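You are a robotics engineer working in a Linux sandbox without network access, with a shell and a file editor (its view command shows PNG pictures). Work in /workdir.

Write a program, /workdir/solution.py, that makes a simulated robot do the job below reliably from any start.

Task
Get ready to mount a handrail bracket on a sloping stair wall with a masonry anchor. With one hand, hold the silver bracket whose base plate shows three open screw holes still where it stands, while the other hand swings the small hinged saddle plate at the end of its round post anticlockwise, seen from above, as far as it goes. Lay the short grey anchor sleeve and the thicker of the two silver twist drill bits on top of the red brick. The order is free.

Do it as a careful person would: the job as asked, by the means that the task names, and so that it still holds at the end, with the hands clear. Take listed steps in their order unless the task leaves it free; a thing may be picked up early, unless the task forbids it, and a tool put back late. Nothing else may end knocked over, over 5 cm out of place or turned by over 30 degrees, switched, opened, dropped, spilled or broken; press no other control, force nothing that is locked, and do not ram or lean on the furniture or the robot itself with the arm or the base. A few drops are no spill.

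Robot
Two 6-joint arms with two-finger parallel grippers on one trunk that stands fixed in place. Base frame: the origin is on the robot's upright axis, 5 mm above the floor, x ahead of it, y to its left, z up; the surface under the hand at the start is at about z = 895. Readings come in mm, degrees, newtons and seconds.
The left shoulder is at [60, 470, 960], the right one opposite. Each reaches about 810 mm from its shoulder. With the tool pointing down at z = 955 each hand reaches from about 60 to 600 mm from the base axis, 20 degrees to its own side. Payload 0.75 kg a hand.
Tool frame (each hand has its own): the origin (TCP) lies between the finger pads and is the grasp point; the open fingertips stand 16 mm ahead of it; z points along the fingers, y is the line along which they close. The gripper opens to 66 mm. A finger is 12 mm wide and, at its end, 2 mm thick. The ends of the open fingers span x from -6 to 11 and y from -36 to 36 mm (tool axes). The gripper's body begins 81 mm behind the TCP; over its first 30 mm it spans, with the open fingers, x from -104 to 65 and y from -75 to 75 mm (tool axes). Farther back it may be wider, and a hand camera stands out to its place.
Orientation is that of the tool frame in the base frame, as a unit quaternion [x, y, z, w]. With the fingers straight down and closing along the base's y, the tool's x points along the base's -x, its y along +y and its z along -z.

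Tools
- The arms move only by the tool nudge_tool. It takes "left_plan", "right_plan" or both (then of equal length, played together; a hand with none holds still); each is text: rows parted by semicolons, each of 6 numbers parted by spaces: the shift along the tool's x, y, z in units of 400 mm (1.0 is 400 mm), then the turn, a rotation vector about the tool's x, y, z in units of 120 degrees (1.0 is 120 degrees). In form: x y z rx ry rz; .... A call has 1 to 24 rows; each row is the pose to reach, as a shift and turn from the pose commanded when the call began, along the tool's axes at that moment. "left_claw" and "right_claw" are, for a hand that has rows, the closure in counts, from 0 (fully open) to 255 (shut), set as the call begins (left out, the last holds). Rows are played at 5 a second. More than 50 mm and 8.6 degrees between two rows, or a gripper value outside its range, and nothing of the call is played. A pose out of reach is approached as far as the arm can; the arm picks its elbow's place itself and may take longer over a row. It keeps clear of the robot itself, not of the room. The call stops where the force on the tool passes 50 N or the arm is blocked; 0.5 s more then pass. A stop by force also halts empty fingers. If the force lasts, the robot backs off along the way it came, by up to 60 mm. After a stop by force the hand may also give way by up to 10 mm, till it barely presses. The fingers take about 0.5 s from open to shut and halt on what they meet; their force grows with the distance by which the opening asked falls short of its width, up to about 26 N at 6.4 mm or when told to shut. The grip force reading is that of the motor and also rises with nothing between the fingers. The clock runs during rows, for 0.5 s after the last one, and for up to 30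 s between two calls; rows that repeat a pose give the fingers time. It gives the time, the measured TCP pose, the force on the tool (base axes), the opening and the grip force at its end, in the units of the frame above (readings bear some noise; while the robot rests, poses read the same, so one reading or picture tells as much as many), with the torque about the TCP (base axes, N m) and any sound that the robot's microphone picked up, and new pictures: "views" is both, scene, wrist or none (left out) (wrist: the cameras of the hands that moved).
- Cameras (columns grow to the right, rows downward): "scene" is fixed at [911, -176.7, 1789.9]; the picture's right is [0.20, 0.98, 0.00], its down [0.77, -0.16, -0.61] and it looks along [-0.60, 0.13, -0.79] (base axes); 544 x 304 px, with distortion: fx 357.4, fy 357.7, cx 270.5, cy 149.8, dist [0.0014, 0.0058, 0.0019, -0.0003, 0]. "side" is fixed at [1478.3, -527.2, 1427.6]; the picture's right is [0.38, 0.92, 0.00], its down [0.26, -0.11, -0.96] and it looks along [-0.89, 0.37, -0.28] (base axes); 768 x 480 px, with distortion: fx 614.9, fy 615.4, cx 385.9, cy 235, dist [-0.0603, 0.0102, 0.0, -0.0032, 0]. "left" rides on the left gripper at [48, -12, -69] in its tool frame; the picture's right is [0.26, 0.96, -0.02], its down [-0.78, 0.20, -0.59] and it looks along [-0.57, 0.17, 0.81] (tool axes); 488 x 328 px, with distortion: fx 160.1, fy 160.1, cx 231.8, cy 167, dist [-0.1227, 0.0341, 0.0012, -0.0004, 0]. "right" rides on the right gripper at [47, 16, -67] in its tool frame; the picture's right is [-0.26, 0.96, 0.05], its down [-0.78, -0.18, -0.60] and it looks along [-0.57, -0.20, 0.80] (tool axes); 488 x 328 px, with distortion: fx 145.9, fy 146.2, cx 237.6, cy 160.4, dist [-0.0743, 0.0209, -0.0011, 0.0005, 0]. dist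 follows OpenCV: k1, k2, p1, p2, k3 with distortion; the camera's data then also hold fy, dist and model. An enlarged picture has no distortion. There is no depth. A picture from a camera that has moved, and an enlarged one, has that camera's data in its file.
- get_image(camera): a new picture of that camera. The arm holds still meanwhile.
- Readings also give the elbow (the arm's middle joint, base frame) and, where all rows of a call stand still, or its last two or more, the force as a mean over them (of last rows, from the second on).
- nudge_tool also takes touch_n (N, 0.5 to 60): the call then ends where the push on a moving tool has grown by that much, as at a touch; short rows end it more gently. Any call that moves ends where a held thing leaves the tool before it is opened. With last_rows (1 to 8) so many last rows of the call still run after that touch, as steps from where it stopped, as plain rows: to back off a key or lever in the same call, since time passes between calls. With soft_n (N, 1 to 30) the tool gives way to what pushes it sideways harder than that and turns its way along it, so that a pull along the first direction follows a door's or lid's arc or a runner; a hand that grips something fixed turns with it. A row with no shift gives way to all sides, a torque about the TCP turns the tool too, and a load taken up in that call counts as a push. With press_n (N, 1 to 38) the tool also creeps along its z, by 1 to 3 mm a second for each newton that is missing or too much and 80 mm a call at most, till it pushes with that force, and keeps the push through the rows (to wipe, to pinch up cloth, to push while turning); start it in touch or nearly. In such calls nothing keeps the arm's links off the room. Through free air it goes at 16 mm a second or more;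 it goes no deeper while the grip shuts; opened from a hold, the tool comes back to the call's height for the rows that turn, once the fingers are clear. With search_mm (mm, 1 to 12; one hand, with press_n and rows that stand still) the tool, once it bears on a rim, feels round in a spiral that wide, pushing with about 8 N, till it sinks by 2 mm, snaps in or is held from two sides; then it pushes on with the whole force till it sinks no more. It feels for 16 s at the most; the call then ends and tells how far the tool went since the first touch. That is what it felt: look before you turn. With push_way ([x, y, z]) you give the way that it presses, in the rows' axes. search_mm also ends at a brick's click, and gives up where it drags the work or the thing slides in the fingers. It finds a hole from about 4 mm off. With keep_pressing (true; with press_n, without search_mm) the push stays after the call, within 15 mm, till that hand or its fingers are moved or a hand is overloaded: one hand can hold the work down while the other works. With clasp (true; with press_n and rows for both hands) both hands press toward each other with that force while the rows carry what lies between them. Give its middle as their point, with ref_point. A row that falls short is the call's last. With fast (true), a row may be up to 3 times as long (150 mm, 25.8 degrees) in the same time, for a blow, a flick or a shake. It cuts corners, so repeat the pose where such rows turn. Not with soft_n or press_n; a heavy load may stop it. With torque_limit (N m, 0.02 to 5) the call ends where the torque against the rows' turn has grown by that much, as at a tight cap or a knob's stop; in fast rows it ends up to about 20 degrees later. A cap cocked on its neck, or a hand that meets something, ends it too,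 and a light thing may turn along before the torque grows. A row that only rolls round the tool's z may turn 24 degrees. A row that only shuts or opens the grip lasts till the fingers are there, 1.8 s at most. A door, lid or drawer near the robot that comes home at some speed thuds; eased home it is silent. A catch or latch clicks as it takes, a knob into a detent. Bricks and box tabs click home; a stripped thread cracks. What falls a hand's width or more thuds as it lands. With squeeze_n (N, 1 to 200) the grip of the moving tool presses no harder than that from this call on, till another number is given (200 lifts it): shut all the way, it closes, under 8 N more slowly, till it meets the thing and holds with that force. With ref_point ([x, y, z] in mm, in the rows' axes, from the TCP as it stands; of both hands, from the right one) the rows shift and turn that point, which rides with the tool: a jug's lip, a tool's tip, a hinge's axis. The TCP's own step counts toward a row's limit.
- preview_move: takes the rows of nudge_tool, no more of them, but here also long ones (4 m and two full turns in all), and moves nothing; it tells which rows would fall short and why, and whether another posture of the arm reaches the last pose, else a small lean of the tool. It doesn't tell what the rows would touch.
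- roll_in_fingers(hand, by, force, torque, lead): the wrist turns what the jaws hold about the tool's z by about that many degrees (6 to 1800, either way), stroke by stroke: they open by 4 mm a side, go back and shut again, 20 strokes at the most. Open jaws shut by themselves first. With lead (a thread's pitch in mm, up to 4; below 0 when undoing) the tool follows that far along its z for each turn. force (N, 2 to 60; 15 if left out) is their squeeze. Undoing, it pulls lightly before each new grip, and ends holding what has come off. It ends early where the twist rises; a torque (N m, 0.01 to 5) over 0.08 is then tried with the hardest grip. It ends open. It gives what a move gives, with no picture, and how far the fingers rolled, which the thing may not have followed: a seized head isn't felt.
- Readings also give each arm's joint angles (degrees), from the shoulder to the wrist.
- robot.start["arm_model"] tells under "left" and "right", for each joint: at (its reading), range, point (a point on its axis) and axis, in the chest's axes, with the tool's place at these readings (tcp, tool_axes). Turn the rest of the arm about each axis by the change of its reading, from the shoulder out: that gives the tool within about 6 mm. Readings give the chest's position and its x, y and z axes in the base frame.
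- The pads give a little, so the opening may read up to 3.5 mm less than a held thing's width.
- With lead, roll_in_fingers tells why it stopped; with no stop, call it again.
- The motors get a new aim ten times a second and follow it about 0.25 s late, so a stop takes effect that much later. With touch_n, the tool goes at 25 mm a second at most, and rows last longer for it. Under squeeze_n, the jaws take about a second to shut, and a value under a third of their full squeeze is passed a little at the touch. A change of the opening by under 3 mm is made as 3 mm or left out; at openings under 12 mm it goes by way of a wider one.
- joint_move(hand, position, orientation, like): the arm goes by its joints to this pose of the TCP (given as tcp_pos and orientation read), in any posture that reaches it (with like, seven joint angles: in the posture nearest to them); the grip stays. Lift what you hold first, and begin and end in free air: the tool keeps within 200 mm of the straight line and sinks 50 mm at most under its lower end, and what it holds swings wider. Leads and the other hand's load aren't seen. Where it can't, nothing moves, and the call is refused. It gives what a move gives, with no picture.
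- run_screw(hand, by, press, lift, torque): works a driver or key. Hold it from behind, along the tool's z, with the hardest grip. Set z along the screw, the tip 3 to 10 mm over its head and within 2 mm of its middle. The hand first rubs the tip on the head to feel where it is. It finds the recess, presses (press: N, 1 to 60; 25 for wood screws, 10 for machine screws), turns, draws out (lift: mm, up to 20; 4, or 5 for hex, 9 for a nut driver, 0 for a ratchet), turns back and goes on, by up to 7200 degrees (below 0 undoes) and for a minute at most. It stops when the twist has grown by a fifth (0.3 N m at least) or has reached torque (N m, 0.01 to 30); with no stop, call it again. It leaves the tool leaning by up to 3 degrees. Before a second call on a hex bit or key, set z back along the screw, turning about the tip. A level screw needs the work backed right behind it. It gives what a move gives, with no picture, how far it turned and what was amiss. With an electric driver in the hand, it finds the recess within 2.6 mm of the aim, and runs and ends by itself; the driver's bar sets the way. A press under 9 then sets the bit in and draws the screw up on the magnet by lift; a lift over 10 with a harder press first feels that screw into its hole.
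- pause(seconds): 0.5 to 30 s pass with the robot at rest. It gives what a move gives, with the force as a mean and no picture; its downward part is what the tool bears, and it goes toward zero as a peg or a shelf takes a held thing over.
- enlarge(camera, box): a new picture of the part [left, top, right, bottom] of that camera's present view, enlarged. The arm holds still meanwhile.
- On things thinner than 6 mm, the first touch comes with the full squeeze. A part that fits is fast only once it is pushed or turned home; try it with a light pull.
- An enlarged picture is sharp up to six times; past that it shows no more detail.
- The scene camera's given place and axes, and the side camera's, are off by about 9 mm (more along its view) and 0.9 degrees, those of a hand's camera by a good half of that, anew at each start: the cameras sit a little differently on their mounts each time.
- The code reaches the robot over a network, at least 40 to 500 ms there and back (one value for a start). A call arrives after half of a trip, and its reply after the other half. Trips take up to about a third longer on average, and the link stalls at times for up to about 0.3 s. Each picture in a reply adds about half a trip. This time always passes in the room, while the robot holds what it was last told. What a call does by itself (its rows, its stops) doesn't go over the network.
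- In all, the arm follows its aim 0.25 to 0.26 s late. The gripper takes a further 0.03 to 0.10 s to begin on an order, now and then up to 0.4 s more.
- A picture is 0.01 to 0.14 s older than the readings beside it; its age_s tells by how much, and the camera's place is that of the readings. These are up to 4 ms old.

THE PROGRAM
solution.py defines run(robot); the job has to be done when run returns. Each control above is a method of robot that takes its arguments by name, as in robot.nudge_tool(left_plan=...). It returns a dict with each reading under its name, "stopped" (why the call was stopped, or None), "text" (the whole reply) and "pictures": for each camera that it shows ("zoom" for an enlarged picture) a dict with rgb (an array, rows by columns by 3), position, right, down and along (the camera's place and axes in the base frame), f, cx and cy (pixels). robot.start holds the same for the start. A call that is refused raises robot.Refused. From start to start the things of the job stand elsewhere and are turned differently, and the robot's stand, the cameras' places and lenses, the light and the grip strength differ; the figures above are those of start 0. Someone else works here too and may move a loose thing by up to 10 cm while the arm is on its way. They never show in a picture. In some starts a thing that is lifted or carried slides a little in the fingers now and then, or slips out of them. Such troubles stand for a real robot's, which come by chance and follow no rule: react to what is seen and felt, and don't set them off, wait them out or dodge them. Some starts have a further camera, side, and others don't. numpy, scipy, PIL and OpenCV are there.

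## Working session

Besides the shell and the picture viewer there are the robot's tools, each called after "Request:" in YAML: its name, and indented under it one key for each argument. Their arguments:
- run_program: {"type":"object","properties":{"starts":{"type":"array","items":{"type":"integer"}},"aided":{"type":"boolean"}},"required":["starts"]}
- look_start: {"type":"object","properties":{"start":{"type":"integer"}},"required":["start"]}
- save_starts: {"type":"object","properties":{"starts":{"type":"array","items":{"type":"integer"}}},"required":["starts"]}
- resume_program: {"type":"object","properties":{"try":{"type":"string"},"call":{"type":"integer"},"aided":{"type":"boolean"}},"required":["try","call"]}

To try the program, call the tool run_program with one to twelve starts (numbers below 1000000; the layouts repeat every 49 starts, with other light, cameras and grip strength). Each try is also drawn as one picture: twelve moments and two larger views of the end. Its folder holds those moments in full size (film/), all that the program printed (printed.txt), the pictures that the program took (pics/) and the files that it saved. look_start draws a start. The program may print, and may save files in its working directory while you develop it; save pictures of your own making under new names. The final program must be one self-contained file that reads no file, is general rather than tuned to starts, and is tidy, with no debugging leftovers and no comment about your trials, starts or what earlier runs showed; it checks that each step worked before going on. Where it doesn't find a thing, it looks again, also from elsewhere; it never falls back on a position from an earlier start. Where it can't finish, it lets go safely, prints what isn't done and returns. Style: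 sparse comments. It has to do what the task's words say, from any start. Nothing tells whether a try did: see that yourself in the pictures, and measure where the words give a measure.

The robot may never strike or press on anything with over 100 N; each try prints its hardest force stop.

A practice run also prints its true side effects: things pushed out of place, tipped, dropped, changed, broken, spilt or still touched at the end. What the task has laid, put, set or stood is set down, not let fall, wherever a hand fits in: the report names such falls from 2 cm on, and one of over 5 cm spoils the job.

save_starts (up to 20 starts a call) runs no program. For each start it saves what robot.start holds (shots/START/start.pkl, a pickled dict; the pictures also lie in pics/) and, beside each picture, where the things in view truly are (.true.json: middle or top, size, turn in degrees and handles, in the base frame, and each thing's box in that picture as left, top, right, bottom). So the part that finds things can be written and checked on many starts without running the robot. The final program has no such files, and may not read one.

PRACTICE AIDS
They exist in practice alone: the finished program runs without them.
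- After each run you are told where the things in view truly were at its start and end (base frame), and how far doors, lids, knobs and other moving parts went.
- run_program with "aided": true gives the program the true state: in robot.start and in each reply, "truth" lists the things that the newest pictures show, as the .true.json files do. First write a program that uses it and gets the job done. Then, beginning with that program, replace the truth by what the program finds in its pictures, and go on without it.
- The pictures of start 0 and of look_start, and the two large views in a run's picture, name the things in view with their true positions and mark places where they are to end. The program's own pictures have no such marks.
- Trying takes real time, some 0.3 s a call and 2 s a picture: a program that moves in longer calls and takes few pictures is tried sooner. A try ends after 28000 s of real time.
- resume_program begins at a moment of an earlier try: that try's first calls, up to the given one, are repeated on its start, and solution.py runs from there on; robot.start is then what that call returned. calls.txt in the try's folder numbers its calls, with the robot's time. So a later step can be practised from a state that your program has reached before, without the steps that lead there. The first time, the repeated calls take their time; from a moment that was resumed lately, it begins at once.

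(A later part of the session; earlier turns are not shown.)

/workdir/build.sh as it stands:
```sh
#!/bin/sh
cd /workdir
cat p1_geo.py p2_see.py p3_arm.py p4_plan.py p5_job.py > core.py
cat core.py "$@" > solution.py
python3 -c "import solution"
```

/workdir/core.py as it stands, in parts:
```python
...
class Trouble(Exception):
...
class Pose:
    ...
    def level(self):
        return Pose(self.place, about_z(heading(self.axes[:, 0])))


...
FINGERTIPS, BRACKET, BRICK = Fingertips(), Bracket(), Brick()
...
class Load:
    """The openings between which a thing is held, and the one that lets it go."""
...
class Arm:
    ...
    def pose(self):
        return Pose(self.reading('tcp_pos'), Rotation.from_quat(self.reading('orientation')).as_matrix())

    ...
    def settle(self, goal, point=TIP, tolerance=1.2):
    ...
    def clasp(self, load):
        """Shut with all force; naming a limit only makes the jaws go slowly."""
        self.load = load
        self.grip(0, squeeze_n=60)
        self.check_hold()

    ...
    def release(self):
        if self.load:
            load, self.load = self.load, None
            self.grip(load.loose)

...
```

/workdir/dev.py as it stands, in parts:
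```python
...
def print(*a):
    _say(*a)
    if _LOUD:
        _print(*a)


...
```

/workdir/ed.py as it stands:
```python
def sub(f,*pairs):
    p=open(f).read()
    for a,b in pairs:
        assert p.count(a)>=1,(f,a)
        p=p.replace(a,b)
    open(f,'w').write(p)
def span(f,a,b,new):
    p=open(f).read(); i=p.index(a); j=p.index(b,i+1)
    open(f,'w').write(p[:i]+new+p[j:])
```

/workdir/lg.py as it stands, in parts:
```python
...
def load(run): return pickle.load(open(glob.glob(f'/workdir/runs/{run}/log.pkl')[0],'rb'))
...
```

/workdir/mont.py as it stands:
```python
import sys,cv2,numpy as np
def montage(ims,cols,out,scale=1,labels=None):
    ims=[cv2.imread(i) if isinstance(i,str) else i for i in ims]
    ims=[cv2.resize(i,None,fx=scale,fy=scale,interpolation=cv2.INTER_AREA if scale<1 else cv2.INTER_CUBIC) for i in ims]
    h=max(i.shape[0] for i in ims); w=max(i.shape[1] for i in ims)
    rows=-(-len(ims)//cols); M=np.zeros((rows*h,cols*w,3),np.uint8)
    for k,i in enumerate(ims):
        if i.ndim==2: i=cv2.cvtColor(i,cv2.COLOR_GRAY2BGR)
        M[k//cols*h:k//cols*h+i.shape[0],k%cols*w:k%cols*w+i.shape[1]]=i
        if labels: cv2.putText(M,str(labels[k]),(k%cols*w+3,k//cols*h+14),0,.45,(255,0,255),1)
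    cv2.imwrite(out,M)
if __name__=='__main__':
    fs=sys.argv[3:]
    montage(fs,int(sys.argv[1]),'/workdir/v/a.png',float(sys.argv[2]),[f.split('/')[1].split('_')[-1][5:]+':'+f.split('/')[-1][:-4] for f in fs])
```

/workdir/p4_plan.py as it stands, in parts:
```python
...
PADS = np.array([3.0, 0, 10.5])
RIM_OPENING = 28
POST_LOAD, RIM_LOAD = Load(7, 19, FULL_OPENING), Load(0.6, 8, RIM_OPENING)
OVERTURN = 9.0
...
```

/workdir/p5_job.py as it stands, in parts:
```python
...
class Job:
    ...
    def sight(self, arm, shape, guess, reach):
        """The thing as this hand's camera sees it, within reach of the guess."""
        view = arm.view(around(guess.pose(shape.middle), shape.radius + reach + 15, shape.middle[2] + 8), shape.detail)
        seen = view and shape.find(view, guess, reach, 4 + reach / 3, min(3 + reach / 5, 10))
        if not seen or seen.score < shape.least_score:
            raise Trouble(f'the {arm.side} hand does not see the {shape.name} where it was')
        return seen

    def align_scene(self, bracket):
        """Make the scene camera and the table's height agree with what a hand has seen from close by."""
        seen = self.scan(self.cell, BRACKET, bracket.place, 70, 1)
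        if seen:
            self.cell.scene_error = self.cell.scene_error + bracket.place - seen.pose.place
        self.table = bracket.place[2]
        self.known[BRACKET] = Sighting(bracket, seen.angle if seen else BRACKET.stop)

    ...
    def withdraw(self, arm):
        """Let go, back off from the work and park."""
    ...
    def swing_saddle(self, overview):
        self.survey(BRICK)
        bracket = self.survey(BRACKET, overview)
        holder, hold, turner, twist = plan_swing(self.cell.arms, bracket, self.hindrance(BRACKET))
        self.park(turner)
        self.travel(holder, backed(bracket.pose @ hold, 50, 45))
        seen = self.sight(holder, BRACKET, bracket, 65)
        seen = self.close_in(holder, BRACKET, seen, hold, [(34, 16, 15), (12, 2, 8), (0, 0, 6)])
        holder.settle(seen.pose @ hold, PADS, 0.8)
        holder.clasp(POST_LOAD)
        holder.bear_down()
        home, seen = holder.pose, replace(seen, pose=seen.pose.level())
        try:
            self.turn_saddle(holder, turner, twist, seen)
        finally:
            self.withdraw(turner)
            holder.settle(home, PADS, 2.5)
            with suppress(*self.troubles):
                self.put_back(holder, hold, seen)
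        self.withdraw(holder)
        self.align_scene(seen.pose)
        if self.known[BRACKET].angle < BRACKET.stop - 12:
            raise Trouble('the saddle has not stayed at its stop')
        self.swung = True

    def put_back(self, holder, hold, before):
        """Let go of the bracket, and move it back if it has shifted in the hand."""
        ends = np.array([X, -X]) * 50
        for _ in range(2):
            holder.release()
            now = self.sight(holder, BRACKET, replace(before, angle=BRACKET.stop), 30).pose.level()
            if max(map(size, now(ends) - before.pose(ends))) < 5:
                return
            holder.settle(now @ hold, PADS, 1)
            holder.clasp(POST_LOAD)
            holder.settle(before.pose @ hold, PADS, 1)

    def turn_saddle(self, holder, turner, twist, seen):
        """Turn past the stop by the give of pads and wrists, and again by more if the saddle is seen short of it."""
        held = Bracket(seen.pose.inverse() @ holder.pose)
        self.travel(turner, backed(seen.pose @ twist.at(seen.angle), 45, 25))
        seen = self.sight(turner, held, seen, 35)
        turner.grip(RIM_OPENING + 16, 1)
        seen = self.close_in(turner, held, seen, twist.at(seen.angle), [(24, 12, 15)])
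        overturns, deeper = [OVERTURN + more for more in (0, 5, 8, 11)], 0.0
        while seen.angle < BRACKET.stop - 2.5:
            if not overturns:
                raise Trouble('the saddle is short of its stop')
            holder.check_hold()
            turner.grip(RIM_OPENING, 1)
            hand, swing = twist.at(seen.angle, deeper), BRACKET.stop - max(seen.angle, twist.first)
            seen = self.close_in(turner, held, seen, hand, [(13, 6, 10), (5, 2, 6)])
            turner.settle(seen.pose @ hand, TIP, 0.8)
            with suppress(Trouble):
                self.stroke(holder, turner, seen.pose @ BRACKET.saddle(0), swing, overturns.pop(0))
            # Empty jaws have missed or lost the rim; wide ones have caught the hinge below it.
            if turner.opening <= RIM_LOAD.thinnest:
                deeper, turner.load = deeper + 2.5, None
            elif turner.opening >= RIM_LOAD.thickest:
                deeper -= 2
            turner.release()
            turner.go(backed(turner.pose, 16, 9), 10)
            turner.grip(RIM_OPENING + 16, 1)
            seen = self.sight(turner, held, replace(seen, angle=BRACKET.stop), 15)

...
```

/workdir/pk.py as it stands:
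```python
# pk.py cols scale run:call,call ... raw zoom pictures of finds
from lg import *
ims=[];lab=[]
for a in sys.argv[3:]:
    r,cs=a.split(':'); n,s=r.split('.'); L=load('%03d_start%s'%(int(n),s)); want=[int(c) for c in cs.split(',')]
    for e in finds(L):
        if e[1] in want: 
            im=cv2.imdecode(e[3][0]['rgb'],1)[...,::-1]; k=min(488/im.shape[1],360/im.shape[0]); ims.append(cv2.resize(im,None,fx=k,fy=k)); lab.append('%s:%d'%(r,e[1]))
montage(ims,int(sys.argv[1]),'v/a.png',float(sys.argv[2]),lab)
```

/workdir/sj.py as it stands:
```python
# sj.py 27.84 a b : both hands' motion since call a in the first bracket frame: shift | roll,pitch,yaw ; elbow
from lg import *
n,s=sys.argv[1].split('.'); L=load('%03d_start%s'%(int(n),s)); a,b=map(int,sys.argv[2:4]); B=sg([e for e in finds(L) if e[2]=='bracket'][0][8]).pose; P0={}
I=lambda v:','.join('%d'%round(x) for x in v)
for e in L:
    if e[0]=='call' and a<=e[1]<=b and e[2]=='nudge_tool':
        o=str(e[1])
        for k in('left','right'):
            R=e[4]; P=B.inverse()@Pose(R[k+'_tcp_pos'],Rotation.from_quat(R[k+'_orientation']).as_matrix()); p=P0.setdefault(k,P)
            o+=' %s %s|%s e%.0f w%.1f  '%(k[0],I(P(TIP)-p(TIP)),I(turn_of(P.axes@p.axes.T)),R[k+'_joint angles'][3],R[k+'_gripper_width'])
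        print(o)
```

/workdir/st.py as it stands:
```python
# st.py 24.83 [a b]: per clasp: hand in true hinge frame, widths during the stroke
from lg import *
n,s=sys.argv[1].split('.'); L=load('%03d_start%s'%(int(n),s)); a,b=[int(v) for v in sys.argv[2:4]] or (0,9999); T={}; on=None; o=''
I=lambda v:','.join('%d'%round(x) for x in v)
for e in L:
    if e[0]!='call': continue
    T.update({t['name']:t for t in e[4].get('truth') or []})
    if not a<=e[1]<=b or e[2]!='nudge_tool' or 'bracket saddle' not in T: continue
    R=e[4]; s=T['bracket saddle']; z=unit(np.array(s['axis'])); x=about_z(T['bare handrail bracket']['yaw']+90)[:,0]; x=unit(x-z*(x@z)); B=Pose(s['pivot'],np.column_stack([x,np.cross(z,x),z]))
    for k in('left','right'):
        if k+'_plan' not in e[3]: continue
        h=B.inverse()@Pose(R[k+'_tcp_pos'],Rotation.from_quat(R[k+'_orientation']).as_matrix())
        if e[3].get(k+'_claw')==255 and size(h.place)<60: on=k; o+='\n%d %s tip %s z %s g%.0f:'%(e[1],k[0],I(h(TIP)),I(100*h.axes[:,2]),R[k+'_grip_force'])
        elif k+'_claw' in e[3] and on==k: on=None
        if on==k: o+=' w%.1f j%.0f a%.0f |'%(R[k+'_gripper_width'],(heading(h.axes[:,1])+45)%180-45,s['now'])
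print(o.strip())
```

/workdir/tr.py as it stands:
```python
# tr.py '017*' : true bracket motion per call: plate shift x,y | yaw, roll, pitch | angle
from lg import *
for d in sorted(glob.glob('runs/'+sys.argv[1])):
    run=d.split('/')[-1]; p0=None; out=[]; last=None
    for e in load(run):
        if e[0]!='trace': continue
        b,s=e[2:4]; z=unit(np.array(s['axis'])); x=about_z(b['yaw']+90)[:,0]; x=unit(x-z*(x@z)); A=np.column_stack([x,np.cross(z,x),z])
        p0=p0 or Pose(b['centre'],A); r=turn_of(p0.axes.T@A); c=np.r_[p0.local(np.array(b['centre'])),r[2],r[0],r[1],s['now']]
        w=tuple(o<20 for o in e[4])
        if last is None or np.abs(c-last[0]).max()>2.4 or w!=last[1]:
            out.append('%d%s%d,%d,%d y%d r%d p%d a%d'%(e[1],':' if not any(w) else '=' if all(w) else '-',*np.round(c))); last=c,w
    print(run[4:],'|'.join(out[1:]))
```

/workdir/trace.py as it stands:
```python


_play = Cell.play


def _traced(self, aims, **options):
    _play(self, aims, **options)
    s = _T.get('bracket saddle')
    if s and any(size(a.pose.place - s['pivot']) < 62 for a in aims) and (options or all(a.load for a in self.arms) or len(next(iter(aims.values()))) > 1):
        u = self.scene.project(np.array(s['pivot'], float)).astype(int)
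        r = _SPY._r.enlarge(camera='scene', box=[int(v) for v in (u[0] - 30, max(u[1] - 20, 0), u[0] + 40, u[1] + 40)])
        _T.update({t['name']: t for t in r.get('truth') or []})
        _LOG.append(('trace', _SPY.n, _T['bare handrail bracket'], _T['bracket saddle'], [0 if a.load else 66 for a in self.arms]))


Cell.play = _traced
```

Request:
run_program:
  starts: [83,84,85]
  aided: true

```text
start 83: the program ran to its end; ended at 120 s after 121 calls; force stops 0; side effects: none; picture: runs/033_start83/film.png
truly, at the start (base frame, mm): bare handrail bracket middle [374.0, 144.0, 930.0], turned -132.0 degrees; bracket saddle middle [424.0, 100.0, 959.0], turned to -0.0 degrees (shut -40.0, open 40.0); lead anchor middle [468.0, 210.0, 898.0], turned -111.0 degrees; brick middle [610.0, 235.0, 925.0], turned -86.0 degrees; thick masonry bit middle [498.0, 186.0, 897.0], turned -27.0 degrees; drill speed slider middle [498.0, -434.0, 1136.0], slid to 0.0 (shut 0.0, open 12.0); hammer drill middle [505.0, -431.0, 1034.0], turned 112.0 degrees; drill direction switch middle [519.0, -426.0, 1073.0], slid to -0.0 (shut -5.0, open 5.0); drill trigger middle [536.0, -419.0, 1055.0], slid to -0.0 (shut 0.0, open 8.0); pointed pan-head screw middle [459.0, 255.0, 897.0], turned 30.0 degrees; drill mode collar middle [558.0, -410.0, 1103.0], turned to 45.0 degrees (shut 0.0, open 90.0); drill chuck middle [588.0, -397.0, 1103.0], turned to 0.0 degrees (shut 0.0, open 150.0); battery pack middle [526.0, -423.0, 918.0], turned 112.0 degrees; safety goggles middle [494.0, -638.0, 925.0], turned 110.0 degrees; pack release button middle [580.0, -401.0, 912.0], turned to -0.0 degrees (shut 0.0, open 12.0); machine screw middle [558.0, 33.0, 897.0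], turned 88.0 degrees
truly, at the end (base frame, mm): bare handrail bracket middle [373.0, 147.0, 930.0], turned -131.0 degrees; bracket saddle middle [424.0, 106.0, 959.0], turned to 40.0 degrees (shut -40.0, open 40.0); lead anchor middle [468.0, 210.0, 898.0], turned -111.0 degrees; brick middle [610.0, 235.0, 925.0], turned -86.0 degrees; thick masonry bit middle [498.0, 186.0, 897.0], turned -27.0 degrees; drill speed slider middle [498.0, -434.0, 1136.0], slid to 0.0 (shut 0.0, open 12.0); hammer drill middle [505.0, -431.0, 1034.0], turned 112.0 degrees; drill direction switch middle [519.0, -426.0, 1073.0], slid to -0.0 (shut -5.0, open 5.0); drill mode collar middle [558.0, -410.0, 1103.0], turned to 45.0 degrees (shut 0.0, open 90.0); drill trigger middle [536.0, -419.0, 1055.0], slid to -0.0 (shut 0.0, open 8.0); drill chuck middle [588.0, -397.0, 1103.0], turned to 0.0 degrees (shut 0.0, open 150.0); pointed pan-head screw middle [459.0, 255.0, 897.0], turned 30.0 degrees; battery pack middle [526.0, -423.0, 918.0], turned 112.0 degrees
truly, parts that move: bracket saddle turns from -40 (shut) to 40 (open) degrees: -0 at the start, -0 to 40 on the way, 40 at the end; drill speed slider slides from 0 (shut) to 12 (open) mm: 0 at the start, 0 to 0 on the way, 0 at the end; drill direction switch slides from -5 (shut) to 5 (open) mm: -0 at the start, -0 to -0 on the way, -0 at the end; drill trigger slides from 0 (shut) to 8 (open) mm: -0 at the start, -0 to -0 on the way, -0 at the end; drill mode collar turns from 0 (shut) to 90 (open) degrees: 45 at the start, 45 to 45 on the way, 45 at the end; drill chuck turns from 0 (shut) to 150 (open) degrees: 0 at the start, 0 to 0 on the way, 0 at the end; pack release button turns from 0 (shut) to 12 (open) degrees: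 -0 at the start, -0 to -0 on the way, -0 at the end

start 84: the program ran to its end; ended at 109 s after 104 calls; force stops 0; side effects: none; picture: runs/033_start84/film.png
truly, at the start (base frame, mm): bare handrail bracket middle [369.0, 146.0, 933.0], turned -124.0 degrees; bracket saddle middle [424.0, 108.0, 962.0], turned to -0.0 degrees (shut -40.0, open 40.0); lead anchor middle [452.0, 230.0, 901.0], turned -115.0 degrees; brick middle [608.0, 233.0, 929.0], turned 105.0 degrees; thick masonry bit middle [481.0, 204.0, 900.0], turned -31.0 degrees; drill speed slider middle [448.0, -413.0, 1139.0], slid to 0.0 (shut 0.0, open 12.0); hammer drill middle [455.0, -416.0, 1037.0], turned 68.0 degrees; drill direction switch middle [469.0, -421.0, 1077.0], slid to -0.0 (shut -5.0, open 5.0); drill trigger middle [486.0, -428.0, 1059.0], slid to -0.0 (shut 0.0, open 8.0); drill mode collar middle [508.0, -437.0, 1106.0], turned to 45.0 degrees (shut 0.0, open 90.0); drill chuck middle [539.0, -449.0, 1106.0], turned to 0.0 degrees (shut 0.0, open 150.0); pointed pan-head screw middle [446.0, 276.0, 901.0], turned 26.0 degrees; battery pack middle [476.0, -424.0, 921.0], turned 68.0 degrees; safety goggles middle [418.0, -618.0, 933.0], turned 106.0 degrees; pack release button middle [530.0, -446.0, 916.0], turned to -0.0 degrees (shut 0.0, open 12.0); machine screw middle [530.0, 47.0, 900.0], turned 84.0 degrees
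truly, at the end (base frame, mm): bare handrail bracket middle [370.0, 146.0, 933.0], turned -124.0 degrees; bracket saddle middle [426.0, 112.0, 962.0], turned to 26.9 degrees (shut -40.0, open 40.0); lead anchor middle [452.0, 230.0, 901.0], turned -115.0 degrees; brick middle [608.0, 233.0, 929.0], turned 105.0 degrees; thick masonry bit middle [481.0, 204.0, 900.0], turned -31.0 degrees; drill speed slider middle [448.0, -413.0, 1139.0], slid to 0.0 (shut 0.0, open 12.0); hammer drill middle [455.0, -416.0, 1037.0], turned 68.0 degrees; drill direction switch middle [469.0, -421.0, 1077.0], slid to -0.0 (shut -5.0, open 5.0); drill trigger middle [486.0, -428.0, 1059.0], slid to -0.0 (shut 0.0, open 8.0); drill mode collar middle [508.0, -437.0, 1106.0], turned to 45.0 degrees (shut 0.0, open 90.0); drill chuck middle [539.0, -449.0, 1106.0], turned to 0.0 degrees (shut 0.0, open 150.0); battery pack middle [476.0, -424.0, 921.0], turned 68.0 degrees; pointed pan-head screw middle [446.0, 276.0, 901.0], turned 26.0 degrees; pack release button middle [530.0, -446.0, 916.0], turned to -0.0 degrees (shut 0.0, open 12.0); thin masonry bit middle [529.0, -200.0, 899.0], turned -62.0 degrees; safety goggles middle [418.0, -618.0, 933.0], turned 106.0 degrees
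truly, parts that move: bracket saddle turns from -40 (shut) to 40 (open) degrees: -0 at the start, -0 to 26.9 on the way, 26.9 at the end; drill speed slider slides from 0 (shut) to 12 (open) mm: 0 at the start, 0 to 0 on the way, 0 at the end; drill direction switch slides from -5 (shut) to 5 (open) mm: -0 at the start, -0 to -0 on the way, -0 at the end; drill trigger slides from 0 (shut) to 8 (open) mm: -0 at the start, -0 to -0 on the way, -0 at the end; drill mode collar turns from 0 (shut) to 90 (open) degrees: 45 at the start, 45 to 45 on the way, 45 at the end; drill chuck turns from 0 (shut) to 150 (open) degrees: 0 at the start, 0 to 0 on the way, 0 at the end; pack release button turns from 0 (shut) to 12 (open) degrees: -0 at the start, -0 to -0 on the way, -0 at the end
bracket: the saddle has not stayed at its stop

start 85: the program ran to its end; ended at 90 s after 82 calls; force stops 0; side effects: none; picture: runs/033_start85/film.png
truly, at the start (base frame, mm): bare handrail bracket middle [382.0, 203.0, 932.0], turned -139.0 degrees; bracket saddle middle [425.0, 153.0, 961.0], turned to 0.0 degrees (shut -40.0, open 40.0); lead anchor middle [497.0, 291.0, 899.0], turned -118.0 degrees; brick middle [657.0, 283.0, 927.0], turned 92.0 degrees; thick masonry bit middle [525.0, 264.0, 899.0], turned -34.0 degrees; drill speed slider middle [472.0, -352.0, 1138.0], slid to 0.0 (shut 0.0, open 12.0); hammer drill middle [479.0, -350.0, 1035.0], turned 108.0 degrees; drill direction switch middle [494.0, -345.0, 1075.0], slid to -0.0 (shut -5.0, open 5.0); drill trigger middle [511.0, -340.0, 1057.0], slid to -0.0 (shut 0.0, open 8.0); drill mode collar middle [534.0, -332.0, 1105.0], turned to 45.0 degrees (shut 0.0, open 90.0); safety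 goggles middle [422.0, -553.0, 929.0], turned 103.0 degrees; pointed pan-head screw middle [494.0, 337.0, 899.0], turned 23.0 degrees; drill chuck middle [565.0, -321.0, 1105.0], turned to 0.0 degrees (shut 0.0, open 150.0); battery pack middle [501.0, -343.0, 920.0], turned 108.0 degrees; pack release button middle [556.0, -324.0, 914.0], turned to -0.0 degrees (shut 0.0, open 12.0); machine screw middle [566.0, 105.0, 899.0], turned 81.0 degrees
truly, at the end (base frame, mm): bare handrail bracket middle [381.0, 202.0, 932.0], turned -136.0 degrees; bracket saddle middle [428.0, 157.0, 961.0], turned to 40.0 degrees (shut -40.0, open 40.0); lead anchor middle [497.0, 291.0, 899.0], turned -118.0 degrees; brick middle [657.0, 283.0, 927.0], turned 92.0 degrees; thick masonry bit middle [525.0, 264.0, 899.0], turned -34.0 degrees; drill speed slider middle [472.0, -352.0, 1138.0], slid to 0.0 (shut 0.0, open 12.0); hammer drill middle [479.0, -350.0, 1035.0], turned 108.0 degrees; drill direction switch middle [494.0, -345.0, 1075.0], slid to -0.0 (shut -5.0, open 5.0); drill mode collar middle [534.0, -332.0, 1105.0], turned to 45.0 degrees (shut 0.0, open 90.0); drill trigger middle [511.0, -340.0, 1057.0], slid to -0.0 (shut 0.0, open 8.0); drill chuck middle [565.0, -321.0, 1105.0], turned to 0.0 degrees (shut 0.0, open 150.0); battery pack middle [501.0, -343.0, 920.0], turned 108.0 degrees; pointed pan-head screw middle [494.0, 337.0, 899.0], turned 23.0 degrees; safety goggles middle [422.0, -553.0, 929.0], turned 103.0 degrees; pack release button middle [556.0, -324.0, 914.0], turned to -0.0 degrees (shut 0.0, open 12.0)
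truly, parts that move: bracket saddle turns from -40 (shut) to 40 (open) degrees: 0 at the start, 0 to 40 on the way, 40 at the end; drill speed slider slides from 0 (shut) to 12 (open) mm: 0 at the start, 0 to 0 on the way, 0 at the end; drill direction switch slides from -5 (shut) to 5 (open) mm: -0 at the start, -0 to -0 on the way, -0 at the end; drill trigger slides from 0 (shut) to 8 (open) mm: -0 at the start, -0 to -0 on the way, -0 at the end; drill mode collar turns from 0 (shut) to 90 (open) degrees: 45 at the start, 45 to 45 on the way, 45 at the end; drill chuck turns from 0 (shut) to 150 (open) degrees: 0 at the start, 0 to 0 on the way, 0 at the end; pack release button turns from 0 (shut) to 12 (open) degrees: -0 at the start, -0 to -0 on the way, -0 at the end
```

```bash
cd /workdir && python3 tr.py '033*'; for s in 83 84 85; do python3 st.py 33.$s; cut -c1-60 runs/033_start$s/dev.txt | tail -n +6 | sed 's/bracket //; s/ [0-9.]*s$//' | tr -s ' ' | tr '\n' ';'; echo; done
```

```text
start83 37=-1,-1,0 y2 r0 p1 a0|38=-2,-2,0 y3 r0 p1 a6|39=-2,-2,0 y3 r0 p1 a15|40=-1,-1,1 y3 r0 p1 a23|41=-1,-1,1 y4 r1 p2 a30|42--4,-2,1 y4 r0 p2 a30|56=-4,-2,0 y3 r0 p1 a30|57=-4,-3,1 y5 r0 p2 a34|58=-5,-3,1 y6 r0 p2 a40|59=-6,-4,3 y10 r3 p5 a40|61--5,-5,2 y10 r-1 p6 a40|73:-6,-5,0 y9 r0 p0 a40|80--6,-4,2 y6 r-6 p0 a40|81--4,2,3 y-1 r-7 p0 a40|86:-3,2,0 y1 r0 p0 a40
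start84 21-0,0,0 y0 r0 p0 a0|40=0,-4,3 y9 r3 p5 a0|41=-1,-6,4 y11 r3 p6 a8|42=-2,-6,4 y13 r4 p7 a16|43=-2,-9,5 y16 r3 p9 a23|44=-3,-8,5 y16 r3 p9 a27|45--3,-8,5 y16 r3 p9 a27|56:-11,-4,0 y18 r0 p0 a27|62--11,-6,2 y18 r1 p0 a27|63--3,2,1 y3 r3 p0 a27|65:-2,2,0 y2 r0 p0 a27|71--2,2,0 y3 r0 p0 a27|74:1,1,0 y0 r0 p0 a27
start85 21-0,0,0 y0 r0 p0 a0|39=2,1,0 y-1 r0 p0 a26|40=1,0,0 y-1 r0 p0 a35|41=-1,-1,0 y1 r0 p0 a40|44--1,-2,0 y3 r0 p0 a40|55:0,-1,0 y3 r0 p0 a40
37 l tip 7,9,9 z 1,-67,-74 g34: w5.2 j21 a0 | w5.7 j29 a6 | w5.7 j39 a15 | w5.7 j48 a23 | w5.5 j54 a30 |
56 l tip 3,11,8 z 10,-66,-75 g33: w2.6 j30 a30 | w3.1 j37 a34 | w3.4 j46 a40 | w4.2 j51 a40 | w4.2 j51 a40 |
80 r tip -48,11,7 z 36,81,-46 g33: w15.1 j94 a40 | w15.1 j93 a40 | w15.1 j94 a40 | w15.1 j94 a40 | w15.1 j94 a40 | w15.1 j94 a40 |
 18 s0.70 d[-6 16 11] y2 a-0/-0; 26 s0.59 d[-4 1 0] y-0 a5/-0; 29 s0.65 d[-1 2 1] y0 a0/-0; 32 s0.66 d[-1 2 2] y-0 a2/-0; 35 s0.70 d[0 2 3] y-0 a1/-0; 45 s0.65 d[-3 2 2] y-0 a30/30; 49 s0.66 d[-3 3 4] y-1 a30/30; 53 s0.68 d[-2 3 4] y-1 a30/30; 64 s0.63 d[-7 4 6] y-0 a40/40; 74 s0.68 d[-6 17 10] y1 a40/40; 87 s0.66 d[-4 15 10] y0 a38/40; 94 s0.59 d[11 -2 11] y0 a41/40;
21 r tip -17,4,-12 z 42,76,-49 g33: w15.0 j84 a0 | w15.0 j85 a0 |
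40 l tip 5,8,2 z -18,-70,-69 g33: w3.8 j9 a0 | w3.7 j16 a8 | w3.5 j22 a16 | w3.4 j28 a23 | w3.4 j33 a27 |
62 r tip -21,-1,-7 z 45,76,-48 g32: w15.0 j87 a27 | w15.0 j87 a27 | w15.0 j87 a27 |
71 r tip -21,1,-11 z 43,78,-46 g33: w15.0 j89 a27 | w15.0 j89 a27 | w15.0 j88 a27 |
 20 s0.66 d[10 -8 -7] y-0 a-1/-0; 26 s0.62 d[ 5 10 -8] y-4 a0/0; 29 s0.68 d[ 4 9 -6] y-4 a0/0; 32 s0.69 d[ 4 8 -5] y-4 a-0/0; 34 s0.72 d[ 4 8 -5] y-5 a0/0; 48 s0.38 d[ 0 22 2] y-14 a44/27; 57 s0.62 d[10 -8 -7] y-3 a25/27; 66 s0.67 d[10 -9 -7] y1 a26/27; 82 s0.61 d[-23 13 -7] y0 a27/27;bracket: the saddle has not stayed at its stop;
21 r tip -42,6,2 z 0,91,-40 g33: w15.0 j87 a-0 | w15.0 j87 a-0 |
39 l tip 6,4,7 z 4,-57,-82 g32: w2.8 j26 a26 | w2.8 j36 a35 | w3.2 j43 a40 | w4.2 j51 a40 | w4.2 j51 a40 |
 20 s0.62 d[-4 7 6] y0 a-0/0; 25 s0.57 d[ 2 -2 -5] y-0 a-0/-0; 28 s0.67 d[ 2 -1 -4] y-0 a-1/-0; 31 s0.68 d[ 1 -1 -4] y-0 a-1/-0; 33 s0.70 d[ 1 -1 -4] y-1 a-0/-0; 47 s0.67 d[ 1 0 -3] y-0 a38/40; 56 s0.63 d[-2 8 6] y-0 a40/40; 66 s0.56 d[15 0 6] y0 a41/40;
```

```bash
cd /workdir; python3 sj.py 33.84 38 46; python3 sj.py 33.83 36 42; python3 - <<'E'
from lg import *
for r,a,b in(('033_start84',38,46),('033_start83',36,42)):
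  for e in load(r):
    if e[0]=='call' and a<=e[1]<=b and e[2]=='nudge_tool': R=e[4]; print(e[1],R['left_wrist_force'],R['left_wrist_torque'],R['right_wrist_force'],R['right_wrist_torque'])
E
python3 pk.py 3 0.9 33.84:20,34,48
```

```text
38 l 0,0,0|0,0,0 e58 w28.0   r 0,0,0|0,0,0 e60 w15.0  
39 l -1,1,-2|0,0,0 e58 w28.0   r 0,0,0|0,0,0 e60 w15.0  
40 l 0,5,-3|1,0,0 e58 w3.8   r 1,0,0|0,0,0 e60 w15.0  
41 l -3,6,-4|1,0,10 e70 w3.7   r 0,0,0|0,0,0 e60 w15.0  
42 l -5,6,-5|0,0,19 e79 w3.5   r 0,0,0|0,0,0 e60 w15.0  
43 l -7,7,-6|0,0,29 e87 w3.4   r 0,0,0|0,0,0 e60 w15.0  
44 l -8,7,-5|0,0,34 e92 w3.4   r -1,0,0|0,0,0 e60 w15.0  
45 l -8,-1,3|-1,0,34 e92 w28.5   r 0,0,-1|0,0,0 e60 w15.0  
46 l -13,9,23|-2,0,34 e91 w28.5   r -1,1,-1|0,0,0 e60 w15.0  
36 l 0,0,0|0,0,0 e60 w28.1   r 0,0,0|0,0,0 e44 w15.1  
37 l 0,2,0|0,0,0 e60 w5.2   r 0,0,0|0,0,0 e44 w15.1  
38 l -2,3,-1|1,0,9 e70 w5.7   r -1,0,0|0,0,0 e44 w15.1  
39 l -3,3,-1|0,1,20 e79 w5.7   r -1,0,0|0,0,0 e44 w15.1  
40 l -4,4,-1|1,1,29 e86 w5.7   r -1,0,0|0,-1,0 e44 w15.1  
41 l -5,5,-2|0,1,36 e91 w5.5   r -1,0,0|0,-1,0 e44 w15.1  
42 l -4,6,-1|0,1,36 e91 w28.3   r -2,-1,0|0,0,0 e44 w15.1  
38 [20.2, -10.2, 1.6] [-0.03, 0.28, -0.28] [-1.7, -2.2, 4.6] [-0.11, 0.07, -0.25]
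39 [22.2, -11.6, 2.0] [0.13, 0.24, -0.29] [-2.1, -0.9, 5.3] [-0.12, 0.03, -0.31]
40 [20.8, -7.0, 0.0] [-0.18, 0.31, -0.39] [-2.0, -2.5, 6.2] [0.14, -0.02, 0.06]
41 [26.5, -6.5, -1.3] [0.23, 0.1, -0.6] [-2.5, -2.7, 5.9] [0.01, -0.06, 0.02]
42 [23.3, -6.0, -3.3] [0.25, 0.05, -0.65] [-2.1, -3.2, 4.9] [0.04, -0.19, 0.13]
43 [22.6, -2.9, -4.0] [0.26, 0.06, -0.65] [0.0, 3.5, 5.6] [0.04, -0.07, 0.12]
44 [21.7, -4.3, -4.3] [0.26, 0.02, -0.59] [0.1, 3.3, 6.3] [-0.03, -0.03, -0.08]
45 [16.2, -6.6, -0.5] [0.17, 0.15, -0.34] [1.2, 4.4, 4.3] [-0.23, 0.11, -0.25]
46 [-1.5, -0.5, -9.1] [-0.14, -0.26, 0.29] [0.5, 3.8, 4.7] [-0.18, -0.08, -0.19]
36 [-4.6, 3.3, 1.6] [-0.07, 0.12, -0.11] [0.4, -4.2, 3.3] [0.15, 0.1, 0.14]
37 [5.0, 0.1, 7.0] [-0.13, 0.31, -0.19] [0.4, 2.8, 5.7] [0.16, 0.09, 0.13]
38 [22.5, -6.6, 0.3] [0.22, 0.2, -0.6] [0.5, 1.3, 5.5] [0.2, -0.01, 0.28]
39 [21.4, -7.2, -0.9] [0.14, 0.3, -0.63] [-0.9, 3.3, 6.8] [0.0, -0.02, 0.01]
40 [20.0, -4.7, -0.6] [0.18, 0.31, -0.6] [-0.5, 2.8, 5.5] [0.11, -0.08, 0.23]
41 [20.2, -5.0, -2.7] [0.14, 0.29, -0.5] [0.6, 5.8, 6.3] [0.04, -0.07, 0.08]
42 [1.6, -0.3, 1.4] [0.07, -0.17, 0.04] [0.9, 7.4, 6.3] [-0.17, 0.14, -0.18]
```

View /workdir/v/a.png

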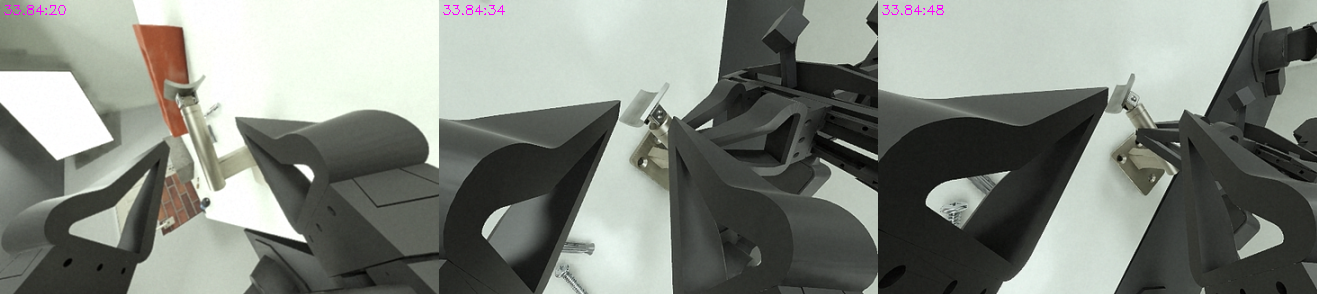

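```bash
cd /workdir && python3 - <<'E'
from ed import *
span('p5_job.py','        home, seen = holder.pose, replace','    def turn_saddle(self','''        home, seen = holder.pose, replace(seen, pose=seen.pose.level())
        try:
            self.turn_saddle(holder, turner, twist, seen)
        finally:
            self.withdraw(turner)
            holder.settle(home, PADS, 2.5)
            angle = self.put_back(holder, hold, seen).angle
        self.withdraw(holder)
        self.align_scene(seen.pose)
        if angle < BRACKET.stop - 6:
            raise Trouble('the saddle has not stayed at its stop')
        self.swung = True

    def put_back(self, holder, hold, before):
        """Let go of the bracket and look at it; move it back if it has shifted in the hand."""
        ends = np.array([X, -X]) * 50
        for _ in range(2):
            holder.release()
            seen = self.sight(holder, BRACKET, replace(before, angle=BRACKET.stop), 40)
            if max(map(size, seen.pose.level()(ends) - before.pose(ends))) < 5:
                break
            with suppress(*self.troubles):
                holder.settle(seen.pose.level() @ hold, PADS, 1)
                holder.clasp(POST_LOAD)
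                holder.settle(before.pose @ hold, PADS, 1)
        return seen

''')
sub('p4_plan.py',("Load(0.6, 8, RIM_OPENING)","Load(0.6, 8, 20)"))
E
./build.sh dev.py trace.py
```

```text
(no output)
```

Request:
run_program:
  starts: [84,61,101,107,114]
  aided: true

```text
start 84: the program ran to its end; ended at 419 s after 495 calls; force stops 0; side effects: none; picture: runs/034_start84/film.png
truly, at the start (base frame, mm): bare handrail bracket middle [369.0, 146.0, 933.0], turned -124.0 degrees; bracket saddle middle [424.0, 108.0, 962.0], turned to -0.0 degrees (shut -40.0, open 40.0); lead anchor middle [452.0, 230.0, 901.0], turned -115.0 degrees; brick middle [608.0, 233.0, 929.0], turned 105.0 degrees; thick masonry bit middle [481.0, 204.0, 900.0], turned -31.0 degrees; drill speed slider middle [448.0, -413.0, 1139.0], slid to 0.0 (shut 0.0, open 12.0); hammer drill middle [455.0, -416.0, 1037.0], turned 68.0 degrees; drill direction switch middle [469.0, -421.0, 1077.0], slid to -0.0 (shut -5.0, open 5.0); drill trigger middle [486.0, -428.0, 1059.0], slid to -0.0 (shut 0.0, open 8.0); drill mode collar middle [508.0, -437.0, 1106.0], turned to 45.0 degrees (shut 0.0, open 90.0); drill chuck middle [539.0, -449.0, 1106.0], turned to 0.0 degrees (shut 0.0, open 150.0); pointed pan-head screw middle [446.0, 276.0, 901.0], turned 26.0 degrees; battery pack middle [476.0, -424.0, 921.0], turned 68.0 degrees; safety goggles middle [418.0, -618.0, 933.0], turned 106.0 degrees; pack release button middle [530.0, -446.0, 916.0], turned to -0.0 degrees (shut 0.0, open 12.0); machine screw middle [530.0, 47.0, 900.0], turned 84.0 degrees
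truly, at the end (base frame, mm): bare handrail bracket middle [370.0, 142.0, 933.0], turned -123.0 degrees; bracket saddle middle [427.0, 109.0, 962.0], turned to 38.6 degrees (shut -40.0, open 40.0); lead anchor middle [622.0, 177.0, 966.0], turned -57.0 degrees; brick middle [608.0, 233.0, 929.0], turned 105.0 degrees; thick masonry bit middle [604.0, 255.0, 965.0], turned 36.0 degrees; drill speed slider middle [448.0, -413.0, 1139.0], slid to 0.0 (shut 0.0, open 12.0); hammer drill middle [455.0, -416.0, 1037.0], turned 68.0 degrees; drill direction switch middle [469.0, -421.0, 1077.0], slid to -0.0 (shut -5.0, open 5.0); drill trigger middle [486.0, -428.0, 1059.0], slid to -0.0 (shut 0.0, open 8.0); drill mode collar middle [508.0, -437.0, 1106.0], turned to 45.0 degrees (shut 0.0, open 90.0); drill chuck middle [539.0, -449.0, 1106.0], turned to 0.0 degrees (shut 0.0, open 150.0); battery pack middle [476.0, -424.0, 921.0], turned 68.0 degrees; pointed pan-head screw middle [447.0, 278.0, 901.0], turned 29.0 degrees; pack release button middle [530.0, -446.0, 916.0], turned to -0.0 degrees (shut 0.0, open 12.0); thin masonry bit middle [529.0, -200.0, 899.0], turned -62.0 degrees; safety goggles middle [418.0, -618.0, 933.0], turned 106.0 degrees
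truly, parts that move: bracket saddle turns from -40 (shut) to 40 (open) degrees: -0 at the start, -0 to 38.6 on the way, 38.6 at the end; drill speed slider slides from 0 (shut) to 12 (open) mm: 0 at the start, 0 to 0 on the way, 0 at the end; drill direction switch slides from -5 (shut) to 5 (open) mm: -0 at the start, -0 to -0 on the way, -0 at the end; drill trigger slides from 0 (shut) to 8 (open) mm: -0 at the start, -0 to -0 on the way, -0 at the end; drill mode collar turns from 0 (shut) to 90 (open) degrees: 45 at the start, 45 to 45 on the way, 45 at the end; drill chuck turns from 0 (shut) to 150 (open) degrees: 0 at the start, 0 to 0 on the way, 0 at the end; pack release button turns from 0 (shut) to 12 (open) degrees: -0 at the start, -0 to -0 on the way, -0 at the end
anchor sleeve: the left arm finds no way to its goal

start 61: the program ran to its end; ended at 254 s after 254 calls; force stops 0; side effects: none; picture: runs/034_start61/film.png
truly, at the start (base frame, mm): bare handrail bracket middle [411.0, 85.0, 933.0], turned 177.0 degrees; bracket saddle middle [408.0, 19.0, 962.0], turned to -0.0 degrees (shut -40.0, open 40.0); lead anchor middle [469.0, 219.0, 900.0], turned -114.0 degrees; brick middle [613.0, 186.0, 928.0], turned 79.0 degrees; thick masonry bit middle [499.0, 194.0, 899.0], turned -30.0 degrees; drill speed slider middle [481.0, -399.0, 1139.0], slid to 0.0 (shut 0.0, open 12.0); hammer drill middle [487.0, -404.0, 1036.0], turned 48.0 degrees; drill direction switch middle [498.0, -414.0, 1076.0], slid to -0.0 (shut -5.0, open 5.0); drill mode collar middle [529.0, -443.0, 1106.0], turned to 45.0 degrees (shut 0.0, open 90.0); drill trigger middle [511.0, -427.0, 1058.0], slid to -0.0 (shut 0.0, open 8.0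); drill chuck middle [553.0, -465.0, 1106.0], turned to 0.0 degrees (shut 0.0, open 150.0); pointed pan-head screw middle [462.0, 265.0, 900.0], turned 28.0 degrees; battery pack middle [503.0, -419.0, 920.0], turned 48.0 degrees; safety goggles middle [509.0, -642.0, 929.0], turned 117.0 degrees; machine screw middle [552.0, 39.0, 899.0], turned 85.0 degrees; machine screw middle [545.0, 15.0, 899.0], turned 67.0 degrees
truly, at the end (base frame, mm): bare handrail bracket middle [410.0, 86.0, 933.0], turned 178.0 degrees; bracket saddle middle [411.0, 21.0, 962.0], turned to 40.0 degrees (shut -40.0, open 40.0); lead anchor middle [597.0, 121.0, 965.0], turned -93.0 degrees; brick middle [612.0, 187.0, 928.0], turned 79.0 degrees; thick masonry bit middle [618.0, 214.0, 965.0], turned -11.0 degrees; drill speed slider middle [481.0, -399.0, 1139.0], slid to 0.0 (shut 0.0, open 12.0); hammer drill middle [487.0, -404.0, 1036.0], turned 48.0 degrees; drill direction switch middle [498.0, -414.0, 1076.0], slid to -0.0 (shut -5.0, open 5.0); drill trigger middle [511.0, -427.0, 1058.0], slid to -0.0 (shut 0.0, open 8.0); drill mode collar middle [529.0, -443.0, 1106.0], turned to 45.0 degrees (shut 0.0, open 90.0); drill chuck middle [553.0, -465.0, 1106.0], turned to 0.0 degrees (shut 0.0, open 150.0); pointed pan-head screw middle [462.0, 265.0, 900.0], turned 28.0 degrees; battery pack middle [503.0, -419.0, 920.0], turned 48.0 degrees
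truly, parts that move: bracket saddle turns from -40 (shut) to 40 (open) degrees: -0 at the start, -0 to 40 on the way, 40 at the end; drill speed slider slides from 0 (shut) to 12 (open) mm: 0 at the start, 0 to 0 on the way, 0 at the end; drill direction switch slides from -5 (shut) to 5 (open) mm: -0 at the start, -0 to -0 on the way, -0 at the end; drill mode collar turns from 0 (shut) to 90 (open) degrees: 45 at the start, 45 to 45 on the way, 45 at the end; drill trigger slides from 0 (shut) to 8 (open) mm: -0 at the start, -0 to -0 on the way, -0 at the end; drill chuck turns from 0 (shut) to 150 (open) degrees: 0 at the start, 0 to 0 on the way, 0 at the end; pack release button turns from 0 (shut) to 12 (open) degrees: -0 at the start, -0 to -0 on the way, -0 at the end

start 101: the program ran to its end; ended at 371 s after 348 calls; force stops 0; side effects: none; picture: runs/034_start101/film.png
truly, at the start (base frame, mm): bare handrail bracket middle [413.0, 80.0, 943.0], turned -149.0 degrees; bracket saddle middle [448.0, 23.0, 972.0], turned to -0.0 degrees (shut -40.0, open 40.0); lead anchor middle [498.0, 195.0, 911.0], turned -118.0 degrees; brick middle [631.0, 176.0, 939.0], turned 102.0 degrees; thick masonry bit middle [526.0, 168.0, 910.0], turned -34.0 degrees; drill speed slider middle [474.0, -441.0, 1150.0], slid to 0.0 (shut 0.0, open 12.0); hammer drill middle [478.0, -434.0, 1047.0], turned 151.0 degrees; drill direction switch middle [485.0, -421.0, 1087.0], slid to -0.0 (shut -5.0, open 5.0); drill trigger middle [494.0, -405.0, 1069.0], slid to -0.0 (shut 0.0, open 8.0); drill mode collar middle [506.0, -384.0, 1116.0], turned to 45.0 degrees (shut 0.0, open 90.0); drill chuck middle [522.0, -355.0, 1116.0], turned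 to 0.0 degrees (shut 0.0, open 150.0); battery pack middle [489.0, -415.0, 931.0], turned 151.0 degrees; pointed pan-head screw middle [494.0, 241.0, 911.0], turned 24.0 degrees; safety goggles middle [428.0, -649.0, 942.0], turned 104.0 degrees; pack release button middle [517.0, -363.0, 926.0], turned to -0.0 degrees (shut 0.0, open 12.0); machine screw middle [567.0, 9.0, 910.0], turned 81.0 degrees
truly, at the end (base frame, mm): bare handrail bracket middle [412.0, 81.0, 943.0], turned -149.0 degrees; bracket saddle middle [449.0, 27.0, 972.0], turned to 40.0 degrees (shut -40.0, open 40.0); lead anchor middle [636.0, 107.0, 976.0], turned -87.0 degrees; brick middle [631.0, 176.0, 939.0], turned 102.0 degrees; thick masonry bit middle [630.0, 189.0, 975.0], turned -169.0 degrees; drill speed slider middle [474.0, -441.0, 1150.0], slid to 0.0 (shut 0.0, open 12.0); drill mode collar middle [506.0, -384.0, 1116.0], turned to 45.0 degrees (shut 0.0, open 90.0); drill direction switch middle [485.0, -421.0, 1087.0], slid to -0.0 (shut -5.0, open 5.0); hammer drill middle [478.0, -434.0, 1047.0], turned 151.0 degrees; drill chuck middle [522.0, -355.0, 1116.0], turned to 0.0 degrees (shut 0.0, open 150.0); drill trigger middle [494.0, -405.0, 1069.0], slid to -0.0 (shut 0.0, open 8.0); battery pack middle [489.0, -415.0, 931.0], turned 151.0 degrees; pack release button middle [517.0, -363.0, 926.0], turned to -0.0 degrees (shut 0.0, open 12.0); pointed pan-head screw middle [494.0, 243.0, 911.0], turned 26.0 degrees
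truly, parts that move: bracket saddle turns from -40 (shut) to 40 (open) degrees: -0 at the start, -0 to 40 on the way, 40 at the end; drill speed slider slides from 0 (shut) to 12 (open) mm: 0 at the start, 0 to 0 on the way, 0 at the end; drill direction switch slides from -5 (shut) to 5 (open) mm: -0 at the start, -0 to -0 on the way, -0 at the end; drill trigger slides from 0 (shut) to 8 (open) mm: -0 at the start, -0 to -0 on the way, -0 at the end; drill mode collar turns from 0 (shut) to 90 (open) degrees: 45 at the start, 45 to 45 on the way, 45 at the end; drill chuck turns from 0 (shut) to 150 (open) degrees: 0 at the start, 0 to 0 on the way, 0 at the end; pack release button turns from 0 (shut) to 12 (open) degrees: -0 at the start, -0 to -0 on the way, -0 at the end
anchor sleeve: the left arm has no way to its goal

start 107: the program ran to its end; ended at 334 s after 296 calls; force stops 0; side effects: none; picture: runs/034_start107/film.png
truly, at the start (base frame, mm): bare handrail bracket middle [458.0, 111.0, 941.0], turned 120.0 degrees; bracket saddle middle [401.0, 77.0, 970.0], turned to -0.0 degrees (shut -40.0, open 40.0); lead anchor middle [570.0, 209.0, 909.0], turned -122.0 degrees; brick middle [703.0, 161.0, 937.0], turned -94.0 degrees; thick masonry bit middle [596.0, 180.0, 908.0], turned -38.0 degrees; drill speed slider middle [482.0, -434.0, 1147.0], slid to 0.0 (shut 0.0, open 12.0); hammer drill middle [489.0, -432.0, 1045.0], turned 106.0 degrees; drill direction switch middle [504.0, -428.0, 1084.0], slid to -0.0 (shut -5.0, open 5.0); drill trigger middle [522.0, -423.0, 1066.0], slid to -0.0 (shut 0.0, open 8.0); drill mode collar middle [545.0, -417.0, 1114.0], turned to 45.0 degrees (shut 0.0, open 90.0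); drill chuck middle [576.0, -408.0, 1114.0], turned to 0.0 degrees (shut 0.0, open 150.0); battery pack middle [511.0, -426.0, 929.0], turned 106.0 degrees; safety goggles middle [437.0, -629.0, 938.0], turned 100.0 degrees; pointed pan-head screw middle [570.0, 255.0, 908.0], turned 19.0 degrees; pack release button middle [567.0, -410.0, 924.0], turned to -0.0 degrees (shut 0.0, open 12.0); machine screw middle [626.0, 18.0, 908.0], turned 77.0 degrees
truly, at the end (base frame, mm): bare handrail bracket middle [458.0, 112.0, 941.0], turned 122.0 degrees; bracket saddle middle [405.0, 74.0, 970.0], turned to 40.0 degrees (shut -40.0, open 40.0); lead anchor middle [698.0, 228.0, 974.0], turned -48.0 degrees; brick middle [702.0, 162.0, 937.0], turned -94.0 degrees; thick masonry bit middle [715.0, 187.0, 973.0], turned 136.0 degrees; drill speed slider middle [482.0, -434.0, 1147.0], slid to 0.0 (shut 0.0, open 12.0); hammer drill middle [489.0, -432.0, 1045.0], turned 106.0 degrees; drill direction switch middle [504.0, -428.0, 1084.0], slid to -0.0 (shut -5.0, open 5.0); drill trigger middle [522.0, -423.0, 1066.0], slid to -0.0 (shut 0.0, open 8.0); drill mode collar middle [545.0, -417.0, 1114.0], turned to 45.0 degrees (shut 0.0, open 90.0); drill chuck middle [576.0, -408.0, 1114.0], turned to 0.0 degrees (shut 0.0, open 150.0); battery pack middle [511.0, -426.0, 929.0], turned 106.0 degrees; pack release button middle [567.0, -410.0, 924.0], turned to -0.0 degrees (shut 0.0, open 12.0)
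truly, parts that move: bracket saddle turns from -40 (shut) to 40 (open) degrees: -0 at the start, -0 to 40 on the way, 40 at the end; drill speed slider slides from 0 (shut) to 12 (open) mm: 0 at the start, 0 to 0 on the way, 0 at the end; drill direction switch slides from -5 (shut) to 5 (open) mm: -0 at the start, -0 to -0 on the way, -0 at the end; drill trigger slides from 0 (shut) to 8 (open) mm: -0 at the start, -0 to -0 on the way, -0 at the end; drill mode collar turns from 0 (shut) to 90 (open) degrees: 45 at the start, 45 to 45 on the way, 45 at the end; drill chuck turns from 0 (shut) to 150 (open) degrees: 0 at the start, 0 to 0 on the way, 0 at the end; pack release button turns from 0 (shut) to 12 (open) degrees: -0 at the start, -0 to -0 on the way, -0 at the end

start 114: the program ran to its end; ended at 321 s after 366 calls; force stops 0; side effects: none; picture: runs/034_start114/film.png
truly, at the start (base frame, mm): bare handrail bracket middle [402.0, -89.0, 933.0], turned 116.0 degrees; bracket saddle middle [342.0, -118.0, 962.0], turned to -0.0 degrees (shut -40.0, open 40.0); lead anchor middle [485.0, 55.0, 901.0], turned -113.0 degrees; brick middle [630.0, 114.0, 929.0], turned 112.0 degrees; thick masonry bit middle [515.0, 30.0, 900.0], turned -29.0 degrees; pointed pan-head screw middle [478.0, 100.0, 901.0], turned 28.0 degrees; machine screw middle [562.0, -149.0, 900.0], turned 67.0 degrees; machine screw middle [569.0, -125.0, 900.0], turned 86.0 degrees; concrete screw middle [567.0, -252.0, 901.0], turned -68.0 degrees; concrete screw middle [569.0, -261.0, 901.0], turned -64.0 degrees; concrete screw middle [568.0, -270.0, 901.0], turned -60.0 degrees
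truly, at the end (base frame, mm): bare handrail bracket middle [402.0, -87.0, 933.0], turned 118.0 degrees; bracket saddle middle [346.0, -121.0, 962.0], turned to 40.0 degrees (shut -40.0, open 40.0); lead anchor middle [589.0, 160.0, 966.0], turned -177.0 degrees; brick middle [628.0, 114.0, 929.0], turned 113.0 degrees; thick masonry bit middle [625.0, 130.0, 965.0], turned -6.0 degrees; drill speed slider middle [514.0, -584.0, 1139.0], slid to 0.0 (shut 0.0, open 12.0); blow-out pump middle [365.0, 499.0, 917.0], turned -175.0 degrees; hammer drill middle [519.0, -589.0, 1037.0], turned 43.0 degrees; drill trigger middle [542.0, -614.0, 1059.0], slid to -0.0 (shut 0.0, open 8.0); drill mode collar middle [558.0, -631.0, 1106.0], turned to 45.0 degrees (shut 0.0, open 90.0); concrete screw middle [568.0, -270.0, 901.0], turned -60.0 degrees
truly, parts that move: bracket saddle turns from -40 (shut) to 40 (open) degrees: -0 at the start, -0 to 40 on the way, 40 at the end; drill speed slider slides from 0 (shut) to 12 (open) mm: 0 at the start, 0 to 0 on the way, 0 at the end; drill trigger slides from 0 (shut) to 8 (open) mm: -0 at the start, -0 to -0 on the way, -0 at the end; drill mode collar turns from 0 (shut) to 90 (open) degrees: 45 at the start, 45 to 45 on the way, 45 at the end; drill direction switch slides from -5 (shut) to 5 (open) mm: -0 at the start, -0 to -0 on the way, -0 at the end
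anchor sleeve: no hand can take the anchor sleeve to the brick
```

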